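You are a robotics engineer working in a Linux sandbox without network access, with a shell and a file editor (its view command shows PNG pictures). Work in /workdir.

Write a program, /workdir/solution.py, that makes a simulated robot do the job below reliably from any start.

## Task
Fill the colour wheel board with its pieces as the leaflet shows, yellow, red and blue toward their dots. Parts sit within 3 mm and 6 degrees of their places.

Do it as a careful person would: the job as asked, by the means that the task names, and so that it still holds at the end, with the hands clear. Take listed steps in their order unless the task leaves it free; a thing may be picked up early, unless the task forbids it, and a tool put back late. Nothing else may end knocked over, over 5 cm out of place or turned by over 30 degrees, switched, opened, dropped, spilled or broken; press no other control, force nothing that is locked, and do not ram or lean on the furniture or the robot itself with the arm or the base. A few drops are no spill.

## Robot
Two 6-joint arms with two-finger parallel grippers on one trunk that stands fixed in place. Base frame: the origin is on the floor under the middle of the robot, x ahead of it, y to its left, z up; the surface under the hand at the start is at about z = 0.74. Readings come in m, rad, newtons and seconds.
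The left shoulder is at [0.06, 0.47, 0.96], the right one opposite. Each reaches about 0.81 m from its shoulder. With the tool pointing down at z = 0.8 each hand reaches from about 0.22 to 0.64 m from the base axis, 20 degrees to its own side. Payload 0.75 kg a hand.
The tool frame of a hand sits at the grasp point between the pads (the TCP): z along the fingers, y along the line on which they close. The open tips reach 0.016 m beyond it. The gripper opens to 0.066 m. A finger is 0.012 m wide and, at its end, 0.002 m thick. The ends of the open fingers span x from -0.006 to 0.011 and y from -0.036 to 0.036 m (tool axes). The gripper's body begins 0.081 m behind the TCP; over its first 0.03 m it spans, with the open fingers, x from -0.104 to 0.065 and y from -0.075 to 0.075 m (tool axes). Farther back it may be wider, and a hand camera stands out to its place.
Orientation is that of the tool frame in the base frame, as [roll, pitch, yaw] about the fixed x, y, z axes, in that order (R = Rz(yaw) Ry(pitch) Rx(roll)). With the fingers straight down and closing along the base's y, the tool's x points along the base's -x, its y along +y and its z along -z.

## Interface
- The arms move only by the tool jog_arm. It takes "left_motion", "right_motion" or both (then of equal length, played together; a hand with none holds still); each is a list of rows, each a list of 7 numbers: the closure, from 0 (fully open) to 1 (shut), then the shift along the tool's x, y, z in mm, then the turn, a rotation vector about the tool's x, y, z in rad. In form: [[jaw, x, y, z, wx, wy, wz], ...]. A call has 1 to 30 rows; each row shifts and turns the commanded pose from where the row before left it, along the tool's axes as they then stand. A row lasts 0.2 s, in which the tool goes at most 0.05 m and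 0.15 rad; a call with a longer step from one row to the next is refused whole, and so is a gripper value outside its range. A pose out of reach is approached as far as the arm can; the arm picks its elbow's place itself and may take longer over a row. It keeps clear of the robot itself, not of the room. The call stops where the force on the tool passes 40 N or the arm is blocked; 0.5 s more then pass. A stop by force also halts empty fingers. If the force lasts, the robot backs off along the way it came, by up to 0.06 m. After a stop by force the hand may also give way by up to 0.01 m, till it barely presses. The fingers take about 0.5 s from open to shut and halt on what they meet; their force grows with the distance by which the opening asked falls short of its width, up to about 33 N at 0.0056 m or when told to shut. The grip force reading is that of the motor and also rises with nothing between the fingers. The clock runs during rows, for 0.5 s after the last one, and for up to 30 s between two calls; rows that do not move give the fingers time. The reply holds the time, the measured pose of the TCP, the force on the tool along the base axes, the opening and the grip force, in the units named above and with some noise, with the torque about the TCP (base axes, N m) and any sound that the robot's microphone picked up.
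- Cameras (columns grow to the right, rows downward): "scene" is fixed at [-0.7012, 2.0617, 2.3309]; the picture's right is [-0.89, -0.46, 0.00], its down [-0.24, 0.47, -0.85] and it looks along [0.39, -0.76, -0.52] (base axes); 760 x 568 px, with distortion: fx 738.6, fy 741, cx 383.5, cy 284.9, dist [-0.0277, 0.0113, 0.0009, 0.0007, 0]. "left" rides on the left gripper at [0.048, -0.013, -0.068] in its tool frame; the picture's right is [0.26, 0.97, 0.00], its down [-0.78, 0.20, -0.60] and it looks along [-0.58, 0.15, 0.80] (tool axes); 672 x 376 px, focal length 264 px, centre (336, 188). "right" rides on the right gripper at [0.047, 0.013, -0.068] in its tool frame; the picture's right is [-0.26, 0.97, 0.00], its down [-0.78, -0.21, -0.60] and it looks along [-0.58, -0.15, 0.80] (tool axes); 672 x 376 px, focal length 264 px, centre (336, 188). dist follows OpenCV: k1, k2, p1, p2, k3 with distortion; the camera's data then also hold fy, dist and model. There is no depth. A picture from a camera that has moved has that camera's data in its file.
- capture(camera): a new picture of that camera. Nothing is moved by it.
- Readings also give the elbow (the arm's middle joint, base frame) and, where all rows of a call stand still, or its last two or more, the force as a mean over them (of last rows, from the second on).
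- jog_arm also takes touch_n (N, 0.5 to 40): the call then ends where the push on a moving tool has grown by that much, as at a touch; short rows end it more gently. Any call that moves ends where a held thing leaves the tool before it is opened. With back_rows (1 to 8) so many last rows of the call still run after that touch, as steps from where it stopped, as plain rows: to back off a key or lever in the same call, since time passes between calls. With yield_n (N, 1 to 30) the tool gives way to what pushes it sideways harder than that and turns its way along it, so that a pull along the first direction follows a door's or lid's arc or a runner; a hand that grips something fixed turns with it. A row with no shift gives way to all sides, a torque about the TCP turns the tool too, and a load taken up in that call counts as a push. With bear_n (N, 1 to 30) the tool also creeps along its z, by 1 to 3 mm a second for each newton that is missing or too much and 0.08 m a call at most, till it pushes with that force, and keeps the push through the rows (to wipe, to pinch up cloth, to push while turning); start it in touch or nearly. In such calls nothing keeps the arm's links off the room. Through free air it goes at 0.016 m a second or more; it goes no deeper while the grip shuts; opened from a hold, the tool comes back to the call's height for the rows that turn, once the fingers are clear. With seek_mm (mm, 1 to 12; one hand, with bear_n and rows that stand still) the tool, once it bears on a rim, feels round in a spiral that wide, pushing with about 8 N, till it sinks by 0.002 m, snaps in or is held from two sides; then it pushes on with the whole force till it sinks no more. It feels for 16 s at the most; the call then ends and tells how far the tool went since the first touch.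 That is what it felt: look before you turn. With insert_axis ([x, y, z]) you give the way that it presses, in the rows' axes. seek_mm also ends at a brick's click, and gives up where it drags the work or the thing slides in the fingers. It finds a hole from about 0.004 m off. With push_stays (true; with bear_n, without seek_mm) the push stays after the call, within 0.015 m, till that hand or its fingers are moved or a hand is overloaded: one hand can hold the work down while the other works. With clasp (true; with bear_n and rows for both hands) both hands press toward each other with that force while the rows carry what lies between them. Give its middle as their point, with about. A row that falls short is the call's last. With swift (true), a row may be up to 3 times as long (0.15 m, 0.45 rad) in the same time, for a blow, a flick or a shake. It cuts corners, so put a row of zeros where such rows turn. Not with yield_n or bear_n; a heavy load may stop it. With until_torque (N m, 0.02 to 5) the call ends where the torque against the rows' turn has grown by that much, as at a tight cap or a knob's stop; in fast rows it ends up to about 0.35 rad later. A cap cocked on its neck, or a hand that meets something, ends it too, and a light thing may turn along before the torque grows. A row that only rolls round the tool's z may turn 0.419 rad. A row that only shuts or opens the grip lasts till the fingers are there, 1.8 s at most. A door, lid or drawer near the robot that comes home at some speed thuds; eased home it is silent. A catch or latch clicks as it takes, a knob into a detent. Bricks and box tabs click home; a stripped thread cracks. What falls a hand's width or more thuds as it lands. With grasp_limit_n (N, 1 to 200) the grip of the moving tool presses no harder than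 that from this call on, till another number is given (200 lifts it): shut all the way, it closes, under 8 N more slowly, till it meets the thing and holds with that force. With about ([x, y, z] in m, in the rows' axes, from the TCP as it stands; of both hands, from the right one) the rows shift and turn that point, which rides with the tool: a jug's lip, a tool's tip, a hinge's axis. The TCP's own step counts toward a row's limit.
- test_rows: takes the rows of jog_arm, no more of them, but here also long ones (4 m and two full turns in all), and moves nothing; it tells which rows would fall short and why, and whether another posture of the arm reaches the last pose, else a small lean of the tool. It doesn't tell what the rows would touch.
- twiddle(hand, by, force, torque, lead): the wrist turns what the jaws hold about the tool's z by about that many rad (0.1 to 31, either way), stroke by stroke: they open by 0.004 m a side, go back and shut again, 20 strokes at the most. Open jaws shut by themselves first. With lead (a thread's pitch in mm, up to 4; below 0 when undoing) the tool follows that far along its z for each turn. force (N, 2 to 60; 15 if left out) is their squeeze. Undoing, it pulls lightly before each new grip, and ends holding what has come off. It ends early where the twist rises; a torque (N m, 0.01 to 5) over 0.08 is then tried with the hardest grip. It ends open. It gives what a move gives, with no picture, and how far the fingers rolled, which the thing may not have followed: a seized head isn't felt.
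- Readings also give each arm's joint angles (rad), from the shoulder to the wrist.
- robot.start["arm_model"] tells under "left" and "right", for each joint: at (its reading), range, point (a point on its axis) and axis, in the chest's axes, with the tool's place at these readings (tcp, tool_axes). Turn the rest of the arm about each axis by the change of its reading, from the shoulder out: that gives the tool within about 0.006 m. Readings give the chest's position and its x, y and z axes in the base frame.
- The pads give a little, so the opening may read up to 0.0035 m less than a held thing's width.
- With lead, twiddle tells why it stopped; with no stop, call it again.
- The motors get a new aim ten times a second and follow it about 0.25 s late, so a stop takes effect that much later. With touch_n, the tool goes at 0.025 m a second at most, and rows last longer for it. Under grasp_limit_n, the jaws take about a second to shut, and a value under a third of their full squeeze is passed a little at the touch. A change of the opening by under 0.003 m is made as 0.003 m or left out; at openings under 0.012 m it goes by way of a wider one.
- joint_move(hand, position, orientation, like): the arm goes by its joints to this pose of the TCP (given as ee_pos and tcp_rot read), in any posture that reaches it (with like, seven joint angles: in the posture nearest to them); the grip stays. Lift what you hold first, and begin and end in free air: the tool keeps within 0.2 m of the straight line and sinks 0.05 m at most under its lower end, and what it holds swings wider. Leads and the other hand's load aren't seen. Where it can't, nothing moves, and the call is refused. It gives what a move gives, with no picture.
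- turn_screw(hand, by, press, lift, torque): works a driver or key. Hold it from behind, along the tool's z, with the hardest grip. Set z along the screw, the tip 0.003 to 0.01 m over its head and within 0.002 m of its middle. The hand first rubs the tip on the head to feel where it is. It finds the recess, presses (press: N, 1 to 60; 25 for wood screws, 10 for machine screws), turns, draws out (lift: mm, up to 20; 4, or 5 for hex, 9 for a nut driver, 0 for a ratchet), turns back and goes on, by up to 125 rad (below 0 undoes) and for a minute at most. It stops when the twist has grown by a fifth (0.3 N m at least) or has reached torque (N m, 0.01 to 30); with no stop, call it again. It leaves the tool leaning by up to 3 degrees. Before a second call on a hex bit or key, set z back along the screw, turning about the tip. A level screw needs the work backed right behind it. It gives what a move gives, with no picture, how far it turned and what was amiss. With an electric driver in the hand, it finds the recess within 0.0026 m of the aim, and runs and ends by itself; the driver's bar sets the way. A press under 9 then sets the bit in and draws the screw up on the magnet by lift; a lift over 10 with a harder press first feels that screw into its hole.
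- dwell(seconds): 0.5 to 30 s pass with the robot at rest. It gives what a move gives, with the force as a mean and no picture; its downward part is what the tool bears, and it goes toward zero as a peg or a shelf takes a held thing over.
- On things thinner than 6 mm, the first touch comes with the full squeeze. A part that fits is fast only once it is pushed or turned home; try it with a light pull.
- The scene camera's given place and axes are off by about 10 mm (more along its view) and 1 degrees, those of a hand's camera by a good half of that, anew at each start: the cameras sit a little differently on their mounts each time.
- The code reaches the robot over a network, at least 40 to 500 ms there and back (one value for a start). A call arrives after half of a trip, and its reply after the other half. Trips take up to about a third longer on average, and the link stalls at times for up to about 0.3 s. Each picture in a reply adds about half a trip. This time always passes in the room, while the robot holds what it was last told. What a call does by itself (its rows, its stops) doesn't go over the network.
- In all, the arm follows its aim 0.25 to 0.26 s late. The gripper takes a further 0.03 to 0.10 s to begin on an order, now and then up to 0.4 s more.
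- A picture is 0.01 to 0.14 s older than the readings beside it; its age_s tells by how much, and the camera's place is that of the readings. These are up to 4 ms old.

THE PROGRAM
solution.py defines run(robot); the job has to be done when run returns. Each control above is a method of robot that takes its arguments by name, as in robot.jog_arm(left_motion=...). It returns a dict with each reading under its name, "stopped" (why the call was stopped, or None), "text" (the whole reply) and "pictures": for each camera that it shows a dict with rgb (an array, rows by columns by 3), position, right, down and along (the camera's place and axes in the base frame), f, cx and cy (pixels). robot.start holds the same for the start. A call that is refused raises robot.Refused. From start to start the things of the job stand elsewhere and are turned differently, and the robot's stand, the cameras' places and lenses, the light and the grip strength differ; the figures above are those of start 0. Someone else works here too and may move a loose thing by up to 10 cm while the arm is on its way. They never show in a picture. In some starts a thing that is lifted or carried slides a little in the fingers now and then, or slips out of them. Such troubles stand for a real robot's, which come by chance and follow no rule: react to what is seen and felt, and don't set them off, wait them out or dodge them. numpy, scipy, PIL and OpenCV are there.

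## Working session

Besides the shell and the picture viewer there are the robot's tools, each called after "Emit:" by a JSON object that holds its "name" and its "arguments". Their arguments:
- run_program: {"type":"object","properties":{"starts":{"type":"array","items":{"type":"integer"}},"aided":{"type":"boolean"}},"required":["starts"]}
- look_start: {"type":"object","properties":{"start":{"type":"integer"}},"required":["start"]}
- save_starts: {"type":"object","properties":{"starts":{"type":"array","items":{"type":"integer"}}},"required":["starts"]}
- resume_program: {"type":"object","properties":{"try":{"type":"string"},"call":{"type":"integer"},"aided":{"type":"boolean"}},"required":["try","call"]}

Start 0 reads:
time: 0.0
left_ee_pos: [0.3451, 0.0783, 1.0424]
left_tcp_rot: [3.131, -0.009, 3.142]
left_contact_force: [0.6, -0.2, 0.5]
left_wrist_torque: [0.06, 0.04, 0.01]
left_grip_width: 0.0659
left_grasp_force: 0.1
left_joint angles: [0.941, 0.473, 0.0, 0.956, 0.002, 1.726, 0.941]
left_elbow: [0.172, 0.3172, 1.2]
right_ee_pos: [0.414, -0.3328, 1.0395]
right_tcp_rot: [-3.138, -0.011, -3.14]
right_contact_force: [-0.7, -0.1, -0.5]
right_wrist_torque: [-0.03, 0.01, -0.02]
right_grip_width: 0.0659
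right_grasp_force: 0.0
right_joint angles: [0.37, 0.077, 0.0, 1.546, 0.0, 1.531, 0.367]
right_elbow: [0.137, -0.4398, 1.255]
chest position: [0.0001, 0.0001, 0.9599]
chest axes: [[1.0, 0.0, 0.0], [0.0, 1.0, 0.0], [0.0, 0.0, 1.0]]
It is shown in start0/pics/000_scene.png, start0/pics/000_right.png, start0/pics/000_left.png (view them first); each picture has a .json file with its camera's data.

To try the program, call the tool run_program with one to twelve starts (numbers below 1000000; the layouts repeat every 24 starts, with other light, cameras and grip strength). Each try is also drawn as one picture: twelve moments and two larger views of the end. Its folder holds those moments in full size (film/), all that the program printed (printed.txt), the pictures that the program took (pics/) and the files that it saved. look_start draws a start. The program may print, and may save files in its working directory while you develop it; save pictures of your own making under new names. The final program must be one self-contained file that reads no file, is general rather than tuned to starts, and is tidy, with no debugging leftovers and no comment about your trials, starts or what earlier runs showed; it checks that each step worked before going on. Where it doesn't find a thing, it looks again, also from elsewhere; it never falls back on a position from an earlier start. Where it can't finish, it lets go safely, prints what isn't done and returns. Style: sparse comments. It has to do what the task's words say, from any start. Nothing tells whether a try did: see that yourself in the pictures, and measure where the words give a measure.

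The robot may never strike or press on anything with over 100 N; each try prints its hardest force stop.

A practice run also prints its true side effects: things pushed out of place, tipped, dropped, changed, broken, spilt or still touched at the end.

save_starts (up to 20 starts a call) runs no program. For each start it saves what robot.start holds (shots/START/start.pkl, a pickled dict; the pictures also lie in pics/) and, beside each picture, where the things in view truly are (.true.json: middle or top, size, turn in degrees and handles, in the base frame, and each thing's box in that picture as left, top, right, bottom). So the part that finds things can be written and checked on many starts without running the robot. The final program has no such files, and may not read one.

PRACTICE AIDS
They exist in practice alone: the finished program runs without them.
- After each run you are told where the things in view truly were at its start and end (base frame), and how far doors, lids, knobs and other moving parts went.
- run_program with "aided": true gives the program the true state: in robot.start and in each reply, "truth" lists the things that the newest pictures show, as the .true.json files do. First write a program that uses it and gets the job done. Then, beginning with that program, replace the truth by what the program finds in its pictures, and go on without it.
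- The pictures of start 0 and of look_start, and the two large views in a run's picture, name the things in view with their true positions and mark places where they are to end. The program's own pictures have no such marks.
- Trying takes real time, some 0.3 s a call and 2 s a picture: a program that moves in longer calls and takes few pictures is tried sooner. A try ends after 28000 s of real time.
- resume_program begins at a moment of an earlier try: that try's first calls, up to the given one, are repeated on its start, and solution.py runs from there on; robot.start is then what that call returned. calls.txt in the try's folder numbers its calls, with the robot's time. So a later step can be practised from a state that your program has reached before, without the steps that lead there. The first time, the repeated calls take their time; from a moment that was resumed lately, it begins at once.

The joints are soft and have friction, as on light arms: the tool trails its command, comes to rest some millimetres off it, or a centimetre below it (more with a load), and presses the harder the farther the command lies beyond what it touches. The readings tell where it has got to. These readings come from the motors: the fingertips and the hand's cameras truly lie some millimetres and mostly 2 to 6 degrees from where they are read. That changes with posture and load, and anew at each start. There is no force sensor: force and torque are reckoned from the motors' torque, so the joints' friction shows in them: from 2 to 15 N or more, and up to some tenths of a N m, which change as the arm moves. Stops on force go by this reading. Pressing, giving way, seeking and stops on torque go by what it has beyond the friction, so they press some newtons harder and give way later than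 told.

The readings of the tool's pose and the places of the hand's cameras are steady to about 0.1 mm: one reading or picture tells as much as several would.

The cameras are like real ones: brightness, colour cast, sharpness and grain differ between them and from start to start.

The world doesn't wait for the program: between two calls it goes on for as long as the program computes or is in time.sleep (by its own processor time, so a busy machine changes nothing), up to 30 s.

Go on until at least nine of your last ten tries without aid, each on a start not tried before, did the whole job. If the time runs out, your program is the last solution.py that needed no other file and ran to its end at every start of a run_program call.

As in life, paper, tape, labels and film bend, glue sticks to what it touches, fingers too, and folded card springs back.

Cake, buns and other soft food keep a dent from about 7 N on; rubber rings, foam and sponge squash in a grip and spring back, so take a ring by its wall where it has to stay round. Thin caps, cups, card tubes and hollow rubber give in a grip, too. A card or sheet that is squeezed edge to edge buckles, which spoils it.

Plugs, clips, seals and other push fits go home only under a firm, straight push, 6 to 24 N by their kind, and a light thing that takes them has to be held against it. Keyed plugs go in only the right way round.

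```bash
cd /workdir; ls -laR . | head -50; cat start0/pics/*.json; nproc; free -g; python3 -c "import cv2, scipy, numpy, sys; print(cv2.__version__, scipy.__version__, numpy.__version__, sys.version)"
```

```text
.:
total 16
drwxr-xr-x  4 agent agent 4096 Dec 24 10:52 .
drwxr-xr-x 22 root  root  4096 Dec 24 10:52 ..
drwxr-xr-x  2 agent agent 4096 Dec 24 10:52 pics
drwxr-xr-x  3 agent agent 4096 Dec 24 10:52 start0

./pics:
total 8
drwxr-xr-x 2 agent agent 4096 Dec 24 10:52 .
drwxr-xr-x 4 agent agent 4096 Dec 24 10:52 ..

./start0:
total 12
drwxr-xr-x 3 agent agent 4096 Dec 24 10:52 .
drwxr-xr-x 4 agent agent 4096 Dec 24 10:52 ..
drwxr-xr-x 2 agent agent 4096 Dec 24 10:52 pics

./start0/pics:
total 1560
drwxr-xr-x 2 agent agent   4096 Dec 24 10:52 .
drwxr-xr-x 3 agent agent   4096 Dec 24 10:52 ..
-rw-r--r-- 1 agent agent    196 Jan  1  1970 000_left.json
-rw-r--r-- 1 agent agent 430980 Jan  1  1970 000_left.png
-rw-r--r-- 1 agent agent    201 Jan  1  1970 000_right.json
-rw-r--r-- 1 agent agent 406803 Jan  1  1970 000_right.png
-rw-r--r-- 1 agent agent    277 Jan  1  1970 000_scene.json
-rw-r--r-- 1 agent agent 729418 Jan  1  1970 000_scene.png
{"position": [0.298, 0.0653, 1.1112], "right": [-0.2555, 0.9667, 0.0118], "down": [0.7816, 0.1993, 0.5911], "along": [0.569, 0.1602, -0.8065], "f": 264.3, "cx": 336.0, "cy": 188.0, "age_s": 0.092}{"position": [0.3682, -0.3197, 1.1072], "right": [0.2542, 0.9671, -0.0069], "down": [0.7828, -0.2016, 0.5888], "along": [0.5681, -0.1551, -0.8082], "f": 264.3, "cx": 336.0, "cy": 188.0, "age_s": 0.062}{"position": [-0.7012, 2.0617, 2.3309], "right": [-0.8896, -0.4568, 0.0], "down": [-0.239, 0.4655, -0.8522], "along": [0.3893, -0.7581, -0.5233], "f": 738.6, "cx": 383.5, "cy": 284.9, "fy": 741.0, "dist": [-0.0277, 0.0113, 0.0009, 0.0007, 0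], "model": "radial", "age_s": 0.071}2
               total        used        free      shared  buff/cache   available
Mem:               3           0           3           0           0           3
Swap:              0           0           0
4.12.0 1.16.1 2.3.5 3.13.15 (main, Aug  5 2026, 12:25:43) [GCC 15.3.0]
```

View /workdir/start0/pics/000_scene.png

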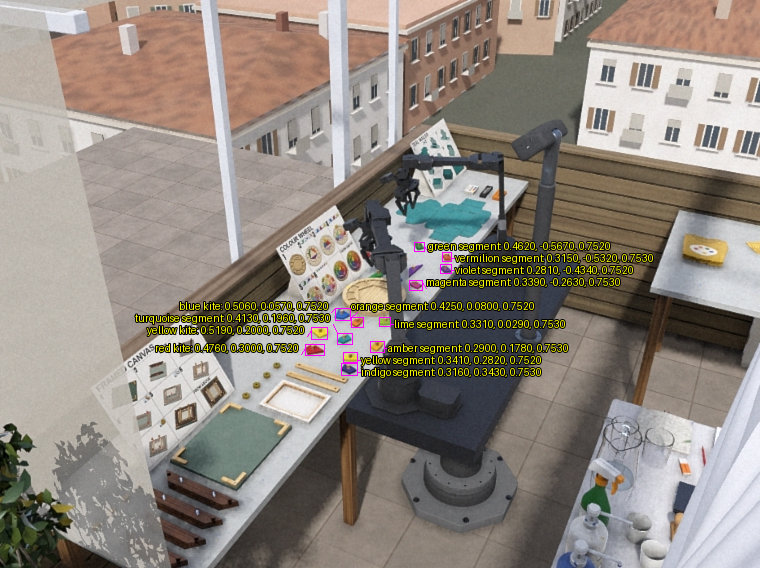

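View /workdir/start0/pics/000_right.png

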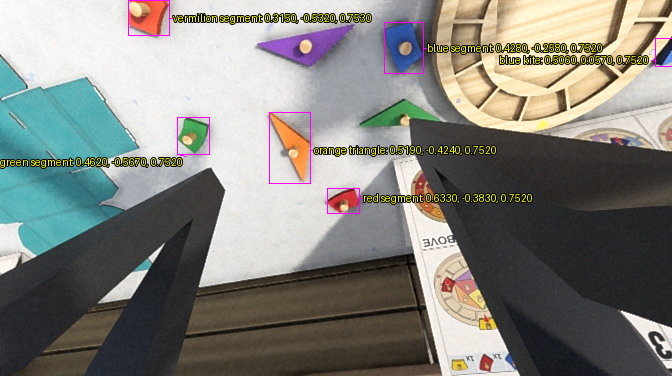

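View /workdir/start0/pics/000_left.png

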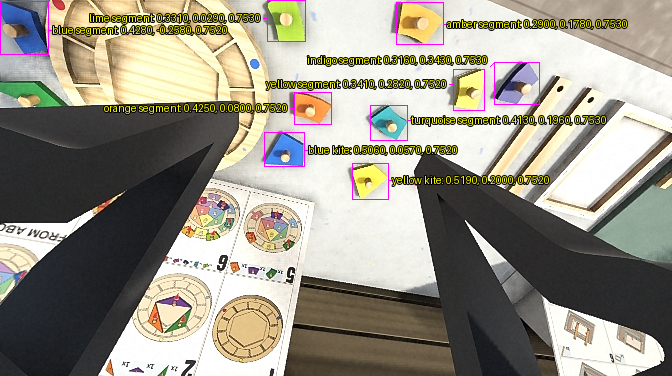

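Emit:
{"name": "save_starts", "arguments": {"starts": [0,1,2,3,4,5,6,7,8,9,10,11]}}

```text
shots/0: start.pkl, pics/000_scene.true.json, pics/000_right.true.json, pics/000_left.true.json
shots/1: start.pkl, pics/000_scene.true.json, pics/000_right.true.json, pics/000_left.true.json
shots/2: start.pkl, pics/000_scene.true.json, pics/000_right.true.json, pics/000_left.true.json
shots/3: start.pkl, pics/000_scene.true.json, pics/000_right.true.json, pics/000_left.true.json
shots/4: start.pkl, pics/000_scene.true.json, pics/000_right.true.json, pics/000_left.true.json
shots/5: start.pkl, pics/000_scene.true.json, pics/000_right.true.json, pics/000_left.true.json
shots/6: start.pkl, pics/000_scene.true.json, pics/000_right.true.json, pics/000_left.true.json
shots/7: start.pkl, pics/000_scene.true.json, pics/000_right.true.json, pics/000_left.true.json
shots/8: start.pkl, pics/000_scene.true.json, pics/000_right.true.json, pics/000_left.true.json
shots/9: start.pkl, pics/000_scene.true.json, pics/000_right.true.json, pics/000_left.true.json
shots/10: start.pkl, pics/000_scene.true.json, pics/000_right.true.json, pics/000_left.true.json
shots/11: start.pkl, pics/000_scene.true.json, pics/000_right.true.json, pics/000_left.true.json
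```

Emit:
{"name": "save_starts", "arguments": {"starts": [12,13,14,15,16,17,18,19,20,21,22,23]}}

```text
shots/12: start.pkl, pics/000_scene.true.json, pics/000_right.true.json, pics/000_left.true.json
shots/13: start.pkl, pics/000_scene.true.json, pics/000_right.true.json, pics/000_left.true.json
shots/14: start.pkl, pics/000_scene.true.json, pics/000_right.true.json, pics/000_left.true.json
shots/15: start.pkl, pics/000_scene.true.json, pics/000_right.true.json, pics/000_left.true.json
shots/16: start.pkl, pics/000_scene.true.json, pics/000_right.true.json, pics/000_left.true.json
shots/17: start.pkl, pics/000_scene.true.json, pics/000_right.true.json, pics/000_left.true.json
shots/18: start.pkl, pics/000_scene.true.json, pics/000_right.true.json, pics/000_left.true.json
shots/19: start.pkl, pics/000_scene.true.json, pics/000_right.true.json, pics/000_left.true.json
shots/20: start.pkl, pics/000_scene.true.json, pics/000_right.true.json, pics/000_left.true.json
shots/21: start.pkl, pics/000_scene.true.json, pics/000_right.true.json, pics/000_left.true.json
shots/22: start.pkl, pics/000_scene.true.json, pics/000_right.true.json, pics/000_left.true.json
shots/23: start.pkl, pics/000_scene.true.json, pics/000_right.true.json, pics/000_left.true.json
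```

```bash
cd /workdir; ls -R shots/0; cat shots/0/pics/000_scene.true.json; echo; cat shots/0/pics/000_left.true.json; echo; python3 -c "
import pickle
d=pickle.load(open('shots/0/start.pkl','rb'))
for k,v in d.items():
    if k=='pictures':
        for c,p in v.items(): print(c,{a:(b if a!='rgb' else b.shape) for a,b in p.items()})
    else: print(k,repr(v))
"
```

```text
shots/0:
pics
start.pkl

shots/0/pics:
000_left.json
000_left.png
000_left.true.json
000_right.json
000_right.png
000_right.true.json
000_scene.json
000_scene.png
000_scene.true.json
{"time_s": 0.0, "things": [{"name": "yellow segment", "centre": [0.341, 0.282, 0.752], "size": [0.053, 0.033, 0.025], "yaw": 23.0, "tilt": 0, "foot_top_z": [0.74, 0.765], "box": [343, 352, 357, 362]}, {"name": "amber segment", "centre": [0.29, 0.178, 0.753], "size": [0.053, 0.033, 0.026], "yaw": 89.0, "tilt": 0, "foot_top_z": [0.74, 0.766], "box": [370, 341, 384, 352]}, {"name": "orange segment", "centre": [0.425, 0.08, 0.752], "size": [0.053, 0.033, 0.025], "yaw": 87.0, "tilt": 0, "foot_top_z": [0.74, 0.765], "box": [351, 317, 363, 327]}, {"name": "vermilion segment", "centre": [0.315, -0.532, 0.753], "size": [0.053, 0.033, 0.026], "yaw": 128.0, "tilt": 0, "foot_top_z": [0.74, 0.766], "box": [442, 252, 451, 261]}, {"name": "red segment", "centre": [0.633, -0.383, 0.752], "size": [0.053, 0.033, 0.025], "yaw": 105.0, "tilt": 0, "foot_top_z": [0.74, 0.765]}, {"name": "magenta segment", "centre": [0.339, -0.263, 0.753], "size": [0.053, 0.033, 0.026], "yaw": -25.0, "tilt": 0, "foot_top_z": [0.74, 0.766], "box": [409, 280, 422, 290]}, {"name": "violet segment", "centre": [0.281, -0.434, 0.752], "size": [0.053, 0.033, 0.025], "yaw": 145.0, "tilt": 0, "foot_top_z": [0.74, 0.765], "box": [440, 264, 451, 273]}, {"name": "indigo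 segment", "centre": [0.316, 0.343, 0.753], "size": [0.053, 0.033, 0.026], "yaw": 170.0, "tilt": 0, "foot_top_z": [0.74, 0.766], "box": [341, 363, 357, 375]}, {"name": "blue segment", "centre": [0.428, -0.258, 0.752], "size": [0.053, 0.033, 0.025], "yaw": -168.0, "tilt": 0, "foot_top_z": [0.74, 0.765]}, {"name": "turquoise segment", "centre": [0.413, 0.196, 0.753], "size": [0.053, 0.033, 0.026], "yaw": -111.0, "tilt": 0, "foot_top_z": [0.74, 0.766], "box": [337, 333, 352, 344]}, {"name": "green segment", "centre": [0.462, -0.567, 0.752], "size": [0.053, 0.033, 0.025], "yaw": -51.0, "tilt": 0, "foot_top_z": [0.74, 0.765], "box": [414, 242, 424, 251]}, {"name": "lime segment", "centre": [0.331, 0.029, 0.753], "size": [0.053, 0.033, 0.026], "yaw": 31.0, "tilt": 0, "foot_top_z": [0.74, 0.766], "box": [379, 317, 390, 326]}, {"name": "yellow kite", "centre": [0.519, 0.2, 0.752], "size": [0.061, 0.07, 0.025], "yaw": -87.0, "tilt": 0, "foot_top_z": [0.74, 0.765], "box": [311, 327, 327, 339]}, {"name": "red kite", "centre": [0.476, 0.3, 0.752], "size": [0.061, 0.07, 0.025], "yaw": 103.0, "tilt": 0, "foot_top_z": [0.74, 0.765], "box": [305, 344, 324, 355]}, {"name": "blue kite", "centre": [0.506, 0.057, 0.752], "size": [0.061, 0.07, 0.025], "yaw": -137.0, "tilt": 0, "foot_top_z": [0.74, 0.765], "box": [335, 308, 350, 320]}, {"name": "orange triangle", "centre": [0.519, -0.424, 0.752], "size": [0.118, 0.035, 0.025], "yaw": 4.0, "tilt": 0, "foot_top_z": [0.74, 0.765]}]}
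{"time_s": 0.0, "things": [{"name": "yellow segment", "centre": [0.341, 0.282, 0.752], "size": [0.053, 0.033, 0.025], "yaw": 23.0, "tilt": 0, "foot_top_z": [0.74, 0.765], "box": [453, 69, 484, 110]}, {"name": "amber segment", "centre": [0.29, 0.178, 0.753], "size": [0.053, 0.033, 0.026], "yaw": 89.0, "tilt": 0, "foot_top_z": [0.74, 0.766], "box": [396, 2, 443, 44]}, {"name": "orange segment", "centre": [0.425, 0.08, 0.752], "size": [0.053, 0.033, 0.025], "yaw": 87.0, "tilt": 0, "foot_top_z": [0.74, 0.765], "box": [294, 92, 331, 124]}, {"name": "vermilion segment", "centre": [0.315, -0.532, 0.753], "size": [0.053, 0.033, 0.026], "yaw": 128.0, "tilt": 0, "foot_top_z": [0.74, 0.766]}, {"name": "red segment", "centre": [0.633, -0.383, 0.752], "size": [0.053, 0.033, 0.025], "yaw": 105.0, "tilt": 0, "foot_top_z": [0.74, 0.765]}, {"name": "magenta segment", "centre": [0.339, -0.263, 0.753], "size": [0.053, 0.033, 0.026], "yaw": -25.0, "tilt": 0, "foot_top_z": [0.74, 0.766]}, {"name": "violet segment", "centre": [0.281, -0.434, 0.752], "size": [0.053, 0.033, 0.025], "yaw": 145.0, "tilt": 0, "foot_top_z": [0.74, 0.765]}, {"name": "indigo segment", "centre": [0.316, 0.343, 0.753], "size": [0.053, 0.033, 0.026], "yaw": 170.0, "tilt": 0, "foot_top_z": [0.74, 0.766], "box": [494, 62, 539, 104]}, {"name": "blue segment", "centre": [0.428, -0.258, 0.752], "size": [0.053, 0.033, 0.025], "yaw": -168.0, "tilt": 0, "foot_top_z": [0.74, 0.765], "box": [0, 1, 48, 54]}, {"name": "turquoise segment", "centre": [0.413, 0.196, 0.753], "size": [0.053, 0.033, 0.026], "yaw": -111.0, "tilt": 0, "foot_top_z": [0.74, 0.766], "box": [370, 105, 407, 140]}, {"name": "green segment", "centre": [0.462, -0.567, 0.752], "size": [0.053, 0.033, 0.025], "yaw": -51.0, "tilt": 0, "foot_top_z": [0.74, 0.765]}, {"name":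 "lime segment", "centre": [0.331, 0.029, 0.753], "size": [0.053, 0.033, 0.026], "yaw": 31.0, "tilt": 0, "foot_top_z": [0.74, 0.766], "box": [267, 0, 305, 41]}, {"name": "yellow kite", "centre": [0.519, 0.2, 0.752], "size": [0.061, 0.07, 0.025], "yaw": -87.0, "tilt": 0, "foot_top_z": [0.74, 0.765], "box": [352, 163, 388, 199]}, {"name": "red kite", "centre": [0.476, 0.3, 0.752], "size": [0.061, 0.07, 0.025], "yaw": 103.0, "tilt": 0, "foot_top_z": [0.74, 0.765]}, {"name": "blue kite", "centre": [0.506, 0.057, 0.752], "size": [0.061, 0.07, 0.025], "yaw": -137.0, "tilt": 0, "foot_top_z": [0.74, 0.765], "box": [264, 132, 304, 166]}, {"name": "orange triangle", "centre": [0.519, -0.424, 0.752], "size": [0.118, 0.035, 0.025], "yaw": 4.0, "tilt": 0, "foot_top_z": [0.74, 0.765]}]}
stopped None
text 'time: 0.0\nleft_ee_pos: [0.3451, 0.0783, 1.0424]\nleft_tcp_rot: [3.131, -0.009, 3.142]\nleft_contact_force: [0.6, -0.2, 0.5]\nleft_wrist_torque: [0.06, 0.04, 0.01]\nleft_grip_width: 0.0659\nleft_grasp_force: 0.1\nleft_joint angles: [0.941, 0.473, 0.0, 0.956, 0.002, 1.726, 0.941]\nleft_elbow: [0.172, 0.3172, 1.2]\nright_ee_pos: [0.414, -0.3328, 1.0395]\nright_tcp_rot: [-3.138, -0.011, -3.14]\nright_contact_force: [-0.7, -0.1, -0.5]\nright_wrist_torque: [-0.03, 0.01, -0.02]\nright_grip_width: 0.0659\nright_grasp_force: 0.0\nright_joint angles: [0.37, 0.077, 0.0, 1.546, 0.0, 1.531, 0.367]\nright_elbow: [0.137, -0.4398, 1.255]\nchest position: [0.0001, 0.0001, 0.9599]\nchest axes: [[1.0, 0.0, 0.0], [0.0, 1.0, 0.0], [0.0, 0.0, 1.0]]'
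time 0.0
left_ee_pos [0.3451, 0.0783, 1.0424]
left_tcp_rot [3.131, -0.009, 3.142]
left_contact_force [0.6, -0.2, 0.5]
left_wrist_torque [0.06, 0.04, 0.01]
left_grip_width 0.0659
left_grasp_force 0.1
left_joint angles [0.941, 0.473, 0.0, 0.956, 0.002, 1.726, 0.941]
left_elbow [0.172, 0.3172, 1.2]
right_ee_pos [0.414, -0.3328, 1.0395]
right_tcp_rot [-3.138, -0.011, -3.14]
right_contact_force [-0.7, -0.1, -0.5]
right_wrist_torque [-0.03, 0.01, -0.02]
right_grip_width 0.0659
right_grasp_force 0.0
right_joint angles [0.37, 0.077, 0.0, 1.546, 0.0, 1.531, 0.367]
right_elbow [0.137, -0.4398, 1.255]
chest position [0.0001, 0.0001, 0.9599]
chest axes [[1.0, 0.0, 0.0], [0.0, 1.0, 0.0], [0.0, 0.0, 1.0]]
scene {'position': array([-0.7012,  2.0617,  2.3309]), 'right': array([-0.8896, -0.4568,  0.    ]), 'down': array([-0.239 ,  0.4655, -0.8522]), 'along': array([ 0.3893, -0.7581, -0.5233]), 'f': 738.6, 'cx': 383.5, 'cy': 284.9, 'fy': 741.0, 'dist': array([-0.0277,  0.0113,  0.0009,  0.0007,  0.    ]), 'model': 'radial', 'age_s': 0.071, 'rgb': (568, 760, 3)}
right {'position': array([ 0.3682, -0.3197,  1.1072]), 'right': array([ 0.2542,  0.9671, -0.0069]), 'down': array([ 0.7828, -0.2016,  0.5888]), 'along': array([ 0.5681, -0.1551, -0.8082]), 'f': 264.3, 'cx': 336.0, 'cy': 188.0, 'age_s': 0.062, 'rgb': (376, 672, 3)}
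left {'position': array([0.298 , 0.0653, 1.1112]), 'right': array([-0.2555,  0.9667,  0.0118]), 'down': array([0.7816, 0.1993, 0.5911]), 'along': array([ 0.569 ,  0.1602, -0.8065]), 'f': 264.3, 'cx': 336.0, 'cy': 188.0, 'age_s': 0.092, 'rgb': (376, 672, 3)}
arm_model {'left': {'at': [0.94126, 0.47368, 0.00017, 0.95592, 0.0014, 1.72561, 0.93986], 'range': [[-3.05433, 3.05433], [-1.81514, 1.22173], [0.0, 0.0], [0.03491, 3.10669], [-3.05433, 3.05433], [-1.8326, 2.19911], [-3.05433, 3.05433]], 'point': [[0.06, 0.47, -0.0481], [0.06, 0.47, 0.0], [0.06, 0.47, 0.0], [0.1718, 0.3165, 0.2398], [0.2884, 0.1565, 0.2679], [0.3467, 0.0765, 0.282], [0.3457, 0.0775, 0.1773]], 'axis': [[0.0, 0.0, -1.0], [0.8083, 0.5888, 0.0], [0.0, 0.0, 0.0], [0.8083, 0.5888, 0.0], [-0.5829, 0.8003, -0.1407], [0.8084, 0.5886, -0.0015], [0.0092, -0.0102, 0.9999]], 'slides': [False, False, False, False, False, False, False], 'tcp': [0.3449, 0.0785, 0.0823], 'tool_axes': [[-1.0, 0.0007, 0.0085], [0.0008, 0.9999, 0.0102], [-0.0085, 0.0102, -0.9999]]}, 'right': {'at': [0.36949, 0.07592, 0.0, 1.54566, 0.00052, 1.53118, 0.36722], 'range': [[-3.05433, 3.05433], [-1.81514, 1.22173], [0.0, 0.0], [0.03491, 3.10669], [-3.05433, 3.05433], [-1.8326, 2.19911], [-3.05433, 3.05433]], 'point': [[0.06, -0.47, -0.048], [0.06, -0.47, 0.0], [0.06, -0.47, 0.0], [0.1366, -0.4403, 0.2946], [0.3229, -0.3682, 0.2844], [0.416, -0.3321, 0.2794], [0.4149, -0.3325, 0.1746]], 'axis': [[0.0, 0.0, 1.0], [-0.3612, 0.9325, 0.0], [0.0, 0.0, 0.0], [-0.3612, 0.9325, 0.0], [0.9313, 0.3607, -0.0508], [-0.3612, 0.9325, 0.0005], [-0.0106, -0.0036, -0.9999]], 'slides': [False, False, False, False, False, False, False], 'tcp': [0.4139, -0.3328, 0.0796], 'tool_axes': [[-1.0, -0.0016, 0.0098], [-0.0016, 1.0, -0.0035], [-0.0098, -0.0036, -0.9999]]}}
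```

```bash
cd /workdir; mkdir -p v; cat > mont.py <<'E'
import sys,cv2,numpy as np
def mont(files,cols,out,scale=1):
    ims=[cv2.imread(f) if isinstance(f,str) else f for f in files]
    if scale!=1: ims=[cv2.resize(i,None,fx=scale,fy=scale,interpolation=cv2.INTER_CUBIC if scale>1 else cv2.INTER_AREA) for i in ims]
    h=max(i.shape[0] for i in ims);w=max(i.shape[1] for i in ims)
    rows=(len(ims)+cols-1)//cols
    M=np.zeros((rows*h,cols*w,3),np.uint8)
    for k,i in enumerate(ims):
        M[k//cols*h:k//cols*h+i.shape[0],k%cols*w:k%cols*w+i.shape[1]]=i
    cv2.imwrite(out,M)
if __name__=='__main__':
    mont(sys.argv[4:],int(sys.argv[2]),sys.argv[1],float(sys.argv[3]))
E
python3 mont.py v/a.png 2 1 shots/{0,1,2,3}/pics/000_{right,left}.png
python3 mont.py v/b.png 2 1 shots/{0,1,2,3}/pics/000_scene.png
python3 - <<'E'
import json,pickle
for s in range(24):
    d=pickle.load(open(f'shots/{s}/start.pkl','rb'))
    T={}
    for c in ['scene','left','right']:
        for t in json.load(open(f'shots/{s}/pics/000_{c}.true.json'))['things']: T[t['name']]=t
    import numpy as np
    C=np.array([t['centre'] for t in T.values()])
    print(s,len(T),d['left_ee_pos'],d['right_ee_pos'],C.min(0),C.max(0), [n for n in T if not any(k in n for k in ['segment','kite','triangle'])], d['pictures']['left']['f'], d['pictures']['scene']['position'])
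E
```

```text
0 16 [0.3451, 0.0783, 1.0424] [0.414, -0.3328, 1.0395] [ 0.281 -0.567  0.752] [0.633 0.343 0.753] [] 264.3 [-0.7012  2.0617  2.3309]
1 16 [0.2855, 0.053, 1.0829] [0.3442, -0.2377, 1.0726] [ 0.343 -0.422  0.752] [0.725 0.362 0.753] [] 264.3 [-6.000e-04 -7.651e-01  1.405e+00]
2 16 [0.3389, 0.1022, 1.0251] [0.3666, -0.2013, 1.0055] [ 0.346 -0.401  0.752] [0.691 0.422 0.753] [] 264.3 [-0.6176 -1.3527  2.3271]
3 16 [0.3497, 0.0554, 1.0162] [0.3597, -0.2131, 0.9979] [ 0.309 -0.522  0.752] [0.649 0.401 0.753] [] 264.3 [-0.0574 -0.7697  1.9559]
4 16 [0.3111, 0.1703, 1.0537] [0.3364, -0.1106, 0.994] [ 0.319 -0.341  0.752] [0.611 0.49  0.753] [] 264.3 [-0.4121 -1.0009  2.0906]
5 16 [0.4079, 0.2232, 0.995] [0.32, -0.1512, 1.0312] [ 0.337 -0.397  0.752] [0.735 0.458 0.753] [] 264.3 [ 0.2033 -0.76    1.3712]
6 16 [0.3628, 0.209, 1.0422] [0.3369, -0.1088, 0.9767] [ 0.399 -0.418  0.752] [0.755 0.48  0.753] [] 264.3 [-0.3336 -1.0017  2.0255]
7 16 [0.3403, 0.0988, 1.0485] [0.368, -0.3077, 1.0099] [ 0.398 -0.452  0.752] [0.646 0.391 0.753] [] 264.3 [ 0.0737 -0.8559  1.462 ]
8 16 [0.3863, 0.1611, 0.9827] [0.345, -0.0787, 1.0148] [ 0.299 -0.39   0.752] [0.662 0.488 0.753] [] 264.3 [-0.0174  1.1614  1.5762]
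9 16 [0.3431, 0.0878, 1.0216] [0.3182, -0.1571, 1.0506] [ 0.347 -0.461  0.752] [0.688 0.437 0.753] [] 264.3 [ 0.0538 -1.031   1.6802]
10 16 [0.2648, 0.1184, 1.0771] [0.3279, -0.1342, 1.0308] [ 0.281 -0.489  0.752] [0.67  0.417 0.753] [] 264.3 [0.1772 0.6797 1.5259]
11 16 [0.35, 0.0546, 1.0287] [0.432, -0.3583, 0.9821] [ 0.345 -0.558  0.752] [0.667 0.398 0.753] [] 264.3 [ 0.0918 -0.6928  1.6704]
12 16 [0.2612, 0.1252, 1.0849] [0.2705, -0.1051, 1.0681] [ 0.35  -0.466  0.752] [0.696 0.494 0.753] [] 264.3 [-0.4123  1.0101  2.1248]
13 16 [0.3613, 0.2109, 1.0536] [0.2746, -0.0948, 1.0671] [ 0.338 -0.386  0.752] [0.6   0.486 0.753] [] 264.3 [-0.025   0.5013  1.7573]
14 16 [0.3396, 0.1009, 1.018] [0.2675, -0.1127, 1.0817] [ 0.387 -0.491  0.752] [0.698 0.449 0.753] [] 264.3 [-0.492  -1.5169  2.3323]
15 16 [0.3374, 0.1069, 0.9906] [0.385, -0.1625, 0.9567] [ 0.324 -0.419  0.752] [0.708 0.494 0.753] [] 264.3 [-0.7     1.6031  2.0872]
16 16 [0.3425, 0.0885, 1.0059] [0.3501, -0.2286, 0.9918] [ 0.339 -0.41   0.752] [0.646 0.494 0.753] [] 264.3 [0.1697 0.8179 1.4263]
17 16 [0.3335, 0.1175, 1.0045] [0.3331, -0.1212, 1.0395] [ 0.283 -0.385  0.752] [0.558 0.49  0.753] [] 264.3 [-0.0395  0.7203  2.0141]
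18 16 [0.3361, 0.1105, 0.9924] [0.3003, -0.1885, 1.0812] [ 0.331 -0.355  0.752] [0.679 0.423 0.753] [] 264.3 [0.1401 0.7507 1.4635]
19 16 [0.3452, 0.079, 1.0247] [0.3496, -0.2307, 1.0555] [ 0.335 -0.437  0.752] [0.633 0.49  0.753] [] 264.3 [-0.1843 -0.9352  2.2195]
20 16 [0.328, 0.1326, 0.9953] [0.2724, -0.0996, 1.0762] [ 0.29  -0.453  0.752] [0.625 0.43  0.753] [] 264.3 [-0.4446 -1.6617  2.1554]
21 16 [0.3281, 0.1345, 1.0289] [0.3648, -0.2054, 1.0543] [ 0.354 -0.493  0.752] [0.662 0.431 0.753] [] 264.3 [ 0.1843 -0.8186  1.4148]
22 16 [0.322, 0.1483, 1.0102] [0.335, -0.1143, 1.0513] [ 0.224 -0.46   0.752] [0.508 0.486 0.753] [] 264.3 [0.0254 0.0459 1.852 ]
23 16 [0.3537, 0.0175, 0.9953] [0.3901, -0.3317, 1.0436] [ 0.287 -0.557  0.752] [0.699 0.324 0.753] [] 264.3 [0.0037 0.807  1.7601]
```

View /workdir/v/a.png

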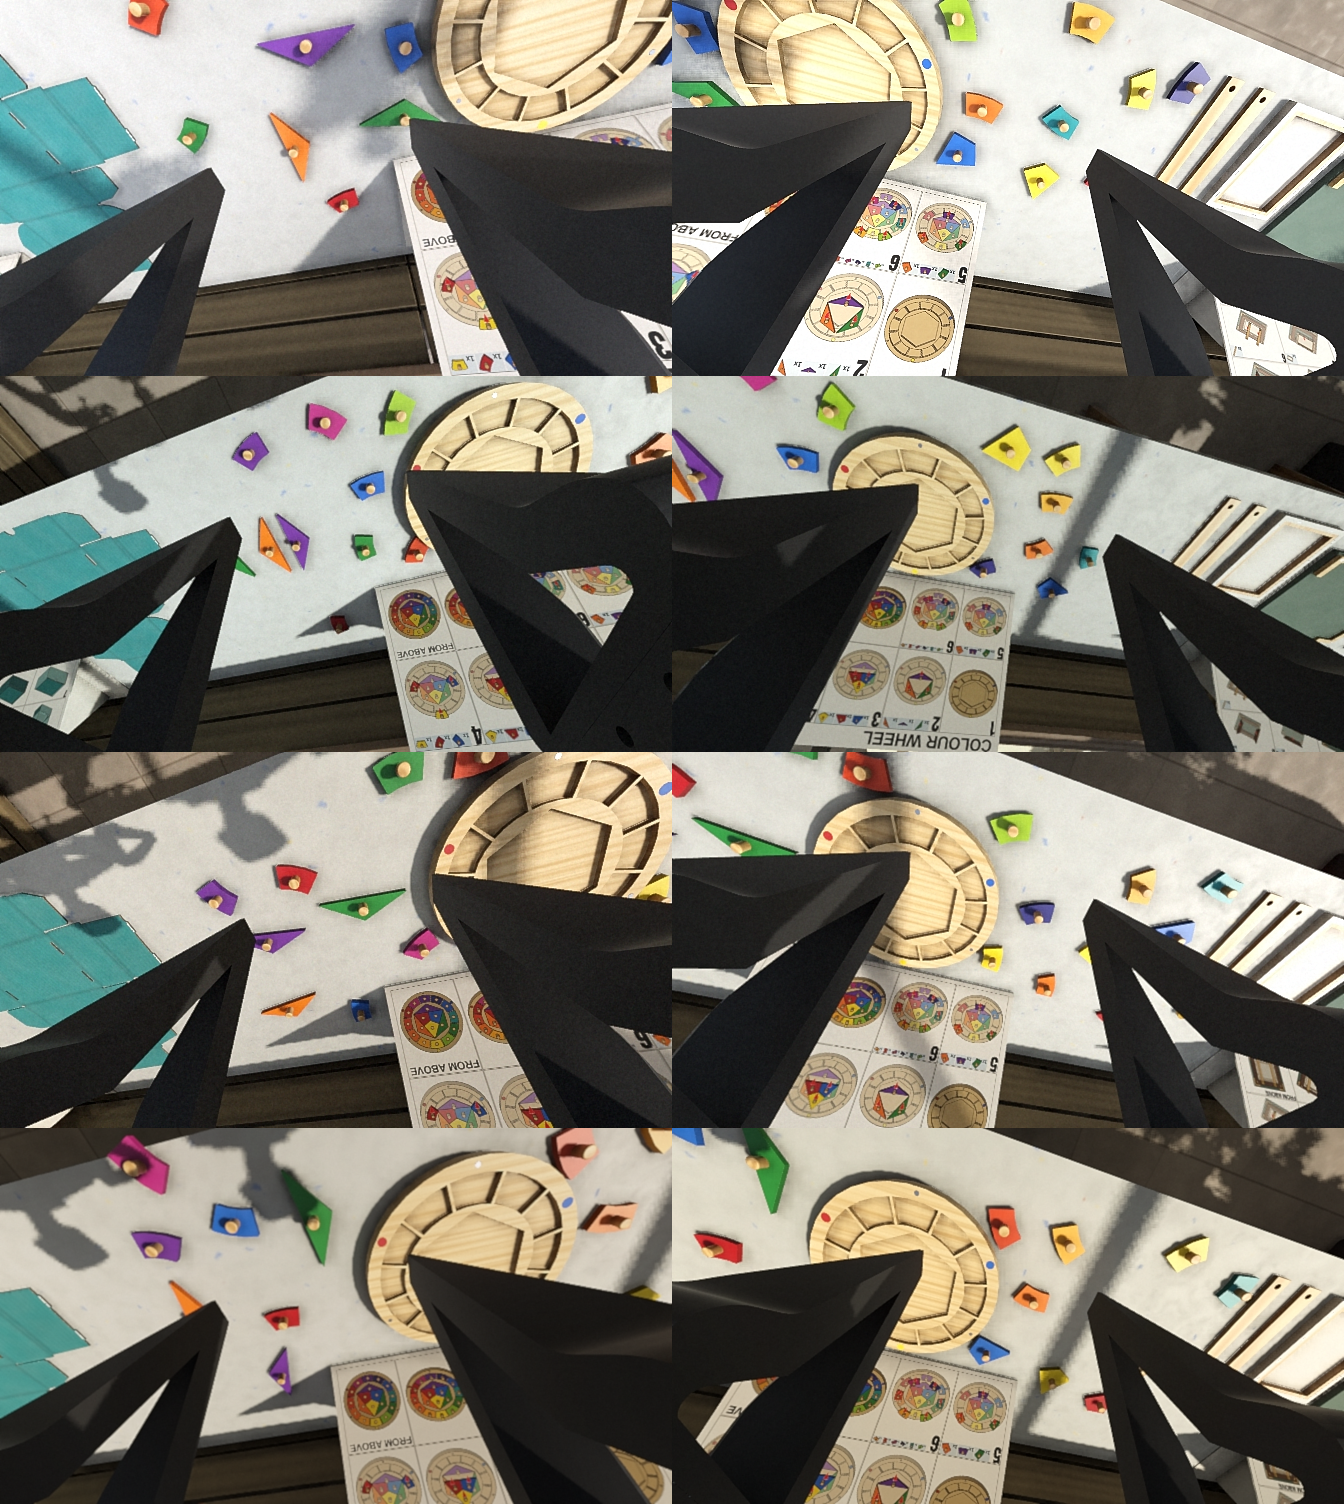

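View /workdir/v/b.png

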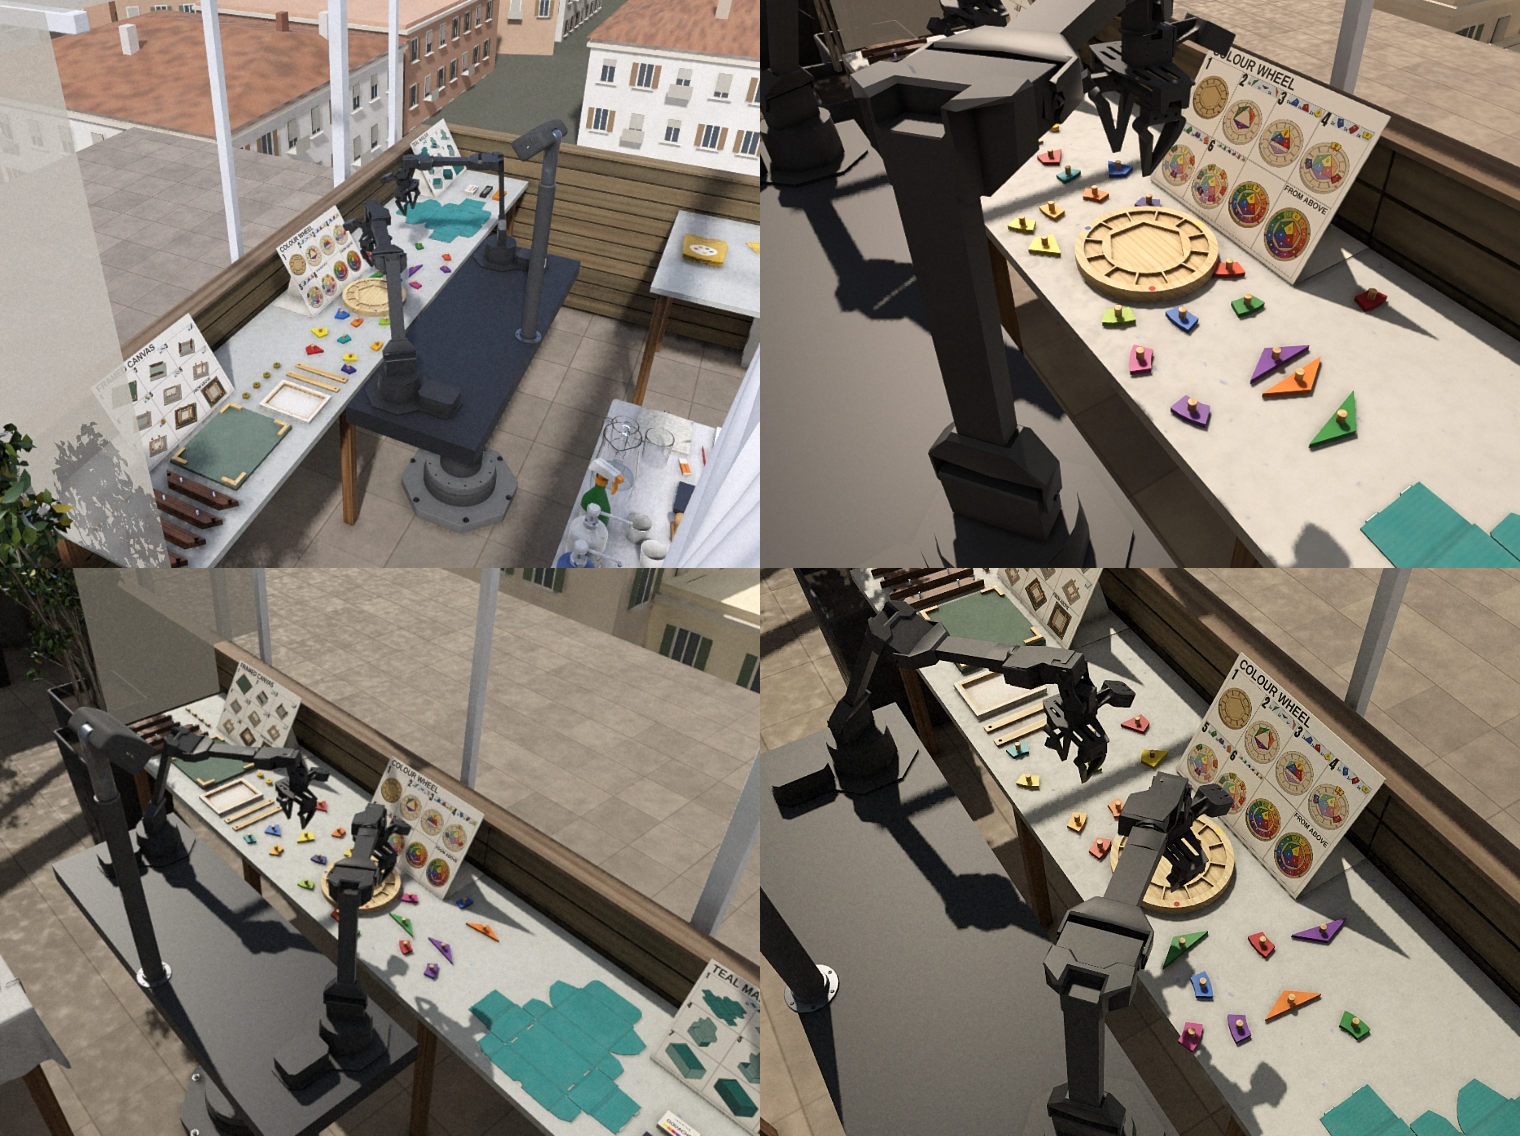

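```bash
cd /workdir; python3 mont.py v/a.png 3 0.8 shots/{4,5,6,7,8,9,10,11,12}/pics/000_scene.png;  python3 mont.py v/b.png 3 0.8 shots/{13,14,15,16,17,18,19,21,22}/pics/000_scene.png; python3 -c "
import cv2
i=cv2.imread('shots/1/pics/000_scene.png')[30:310,300:640]
cv2.imwrite('v/c.png',cv2.resize(i,None,fx=4,fy=4,interpolation=cv2.INTER_CUBIC))"
```

```text
(no output)
```

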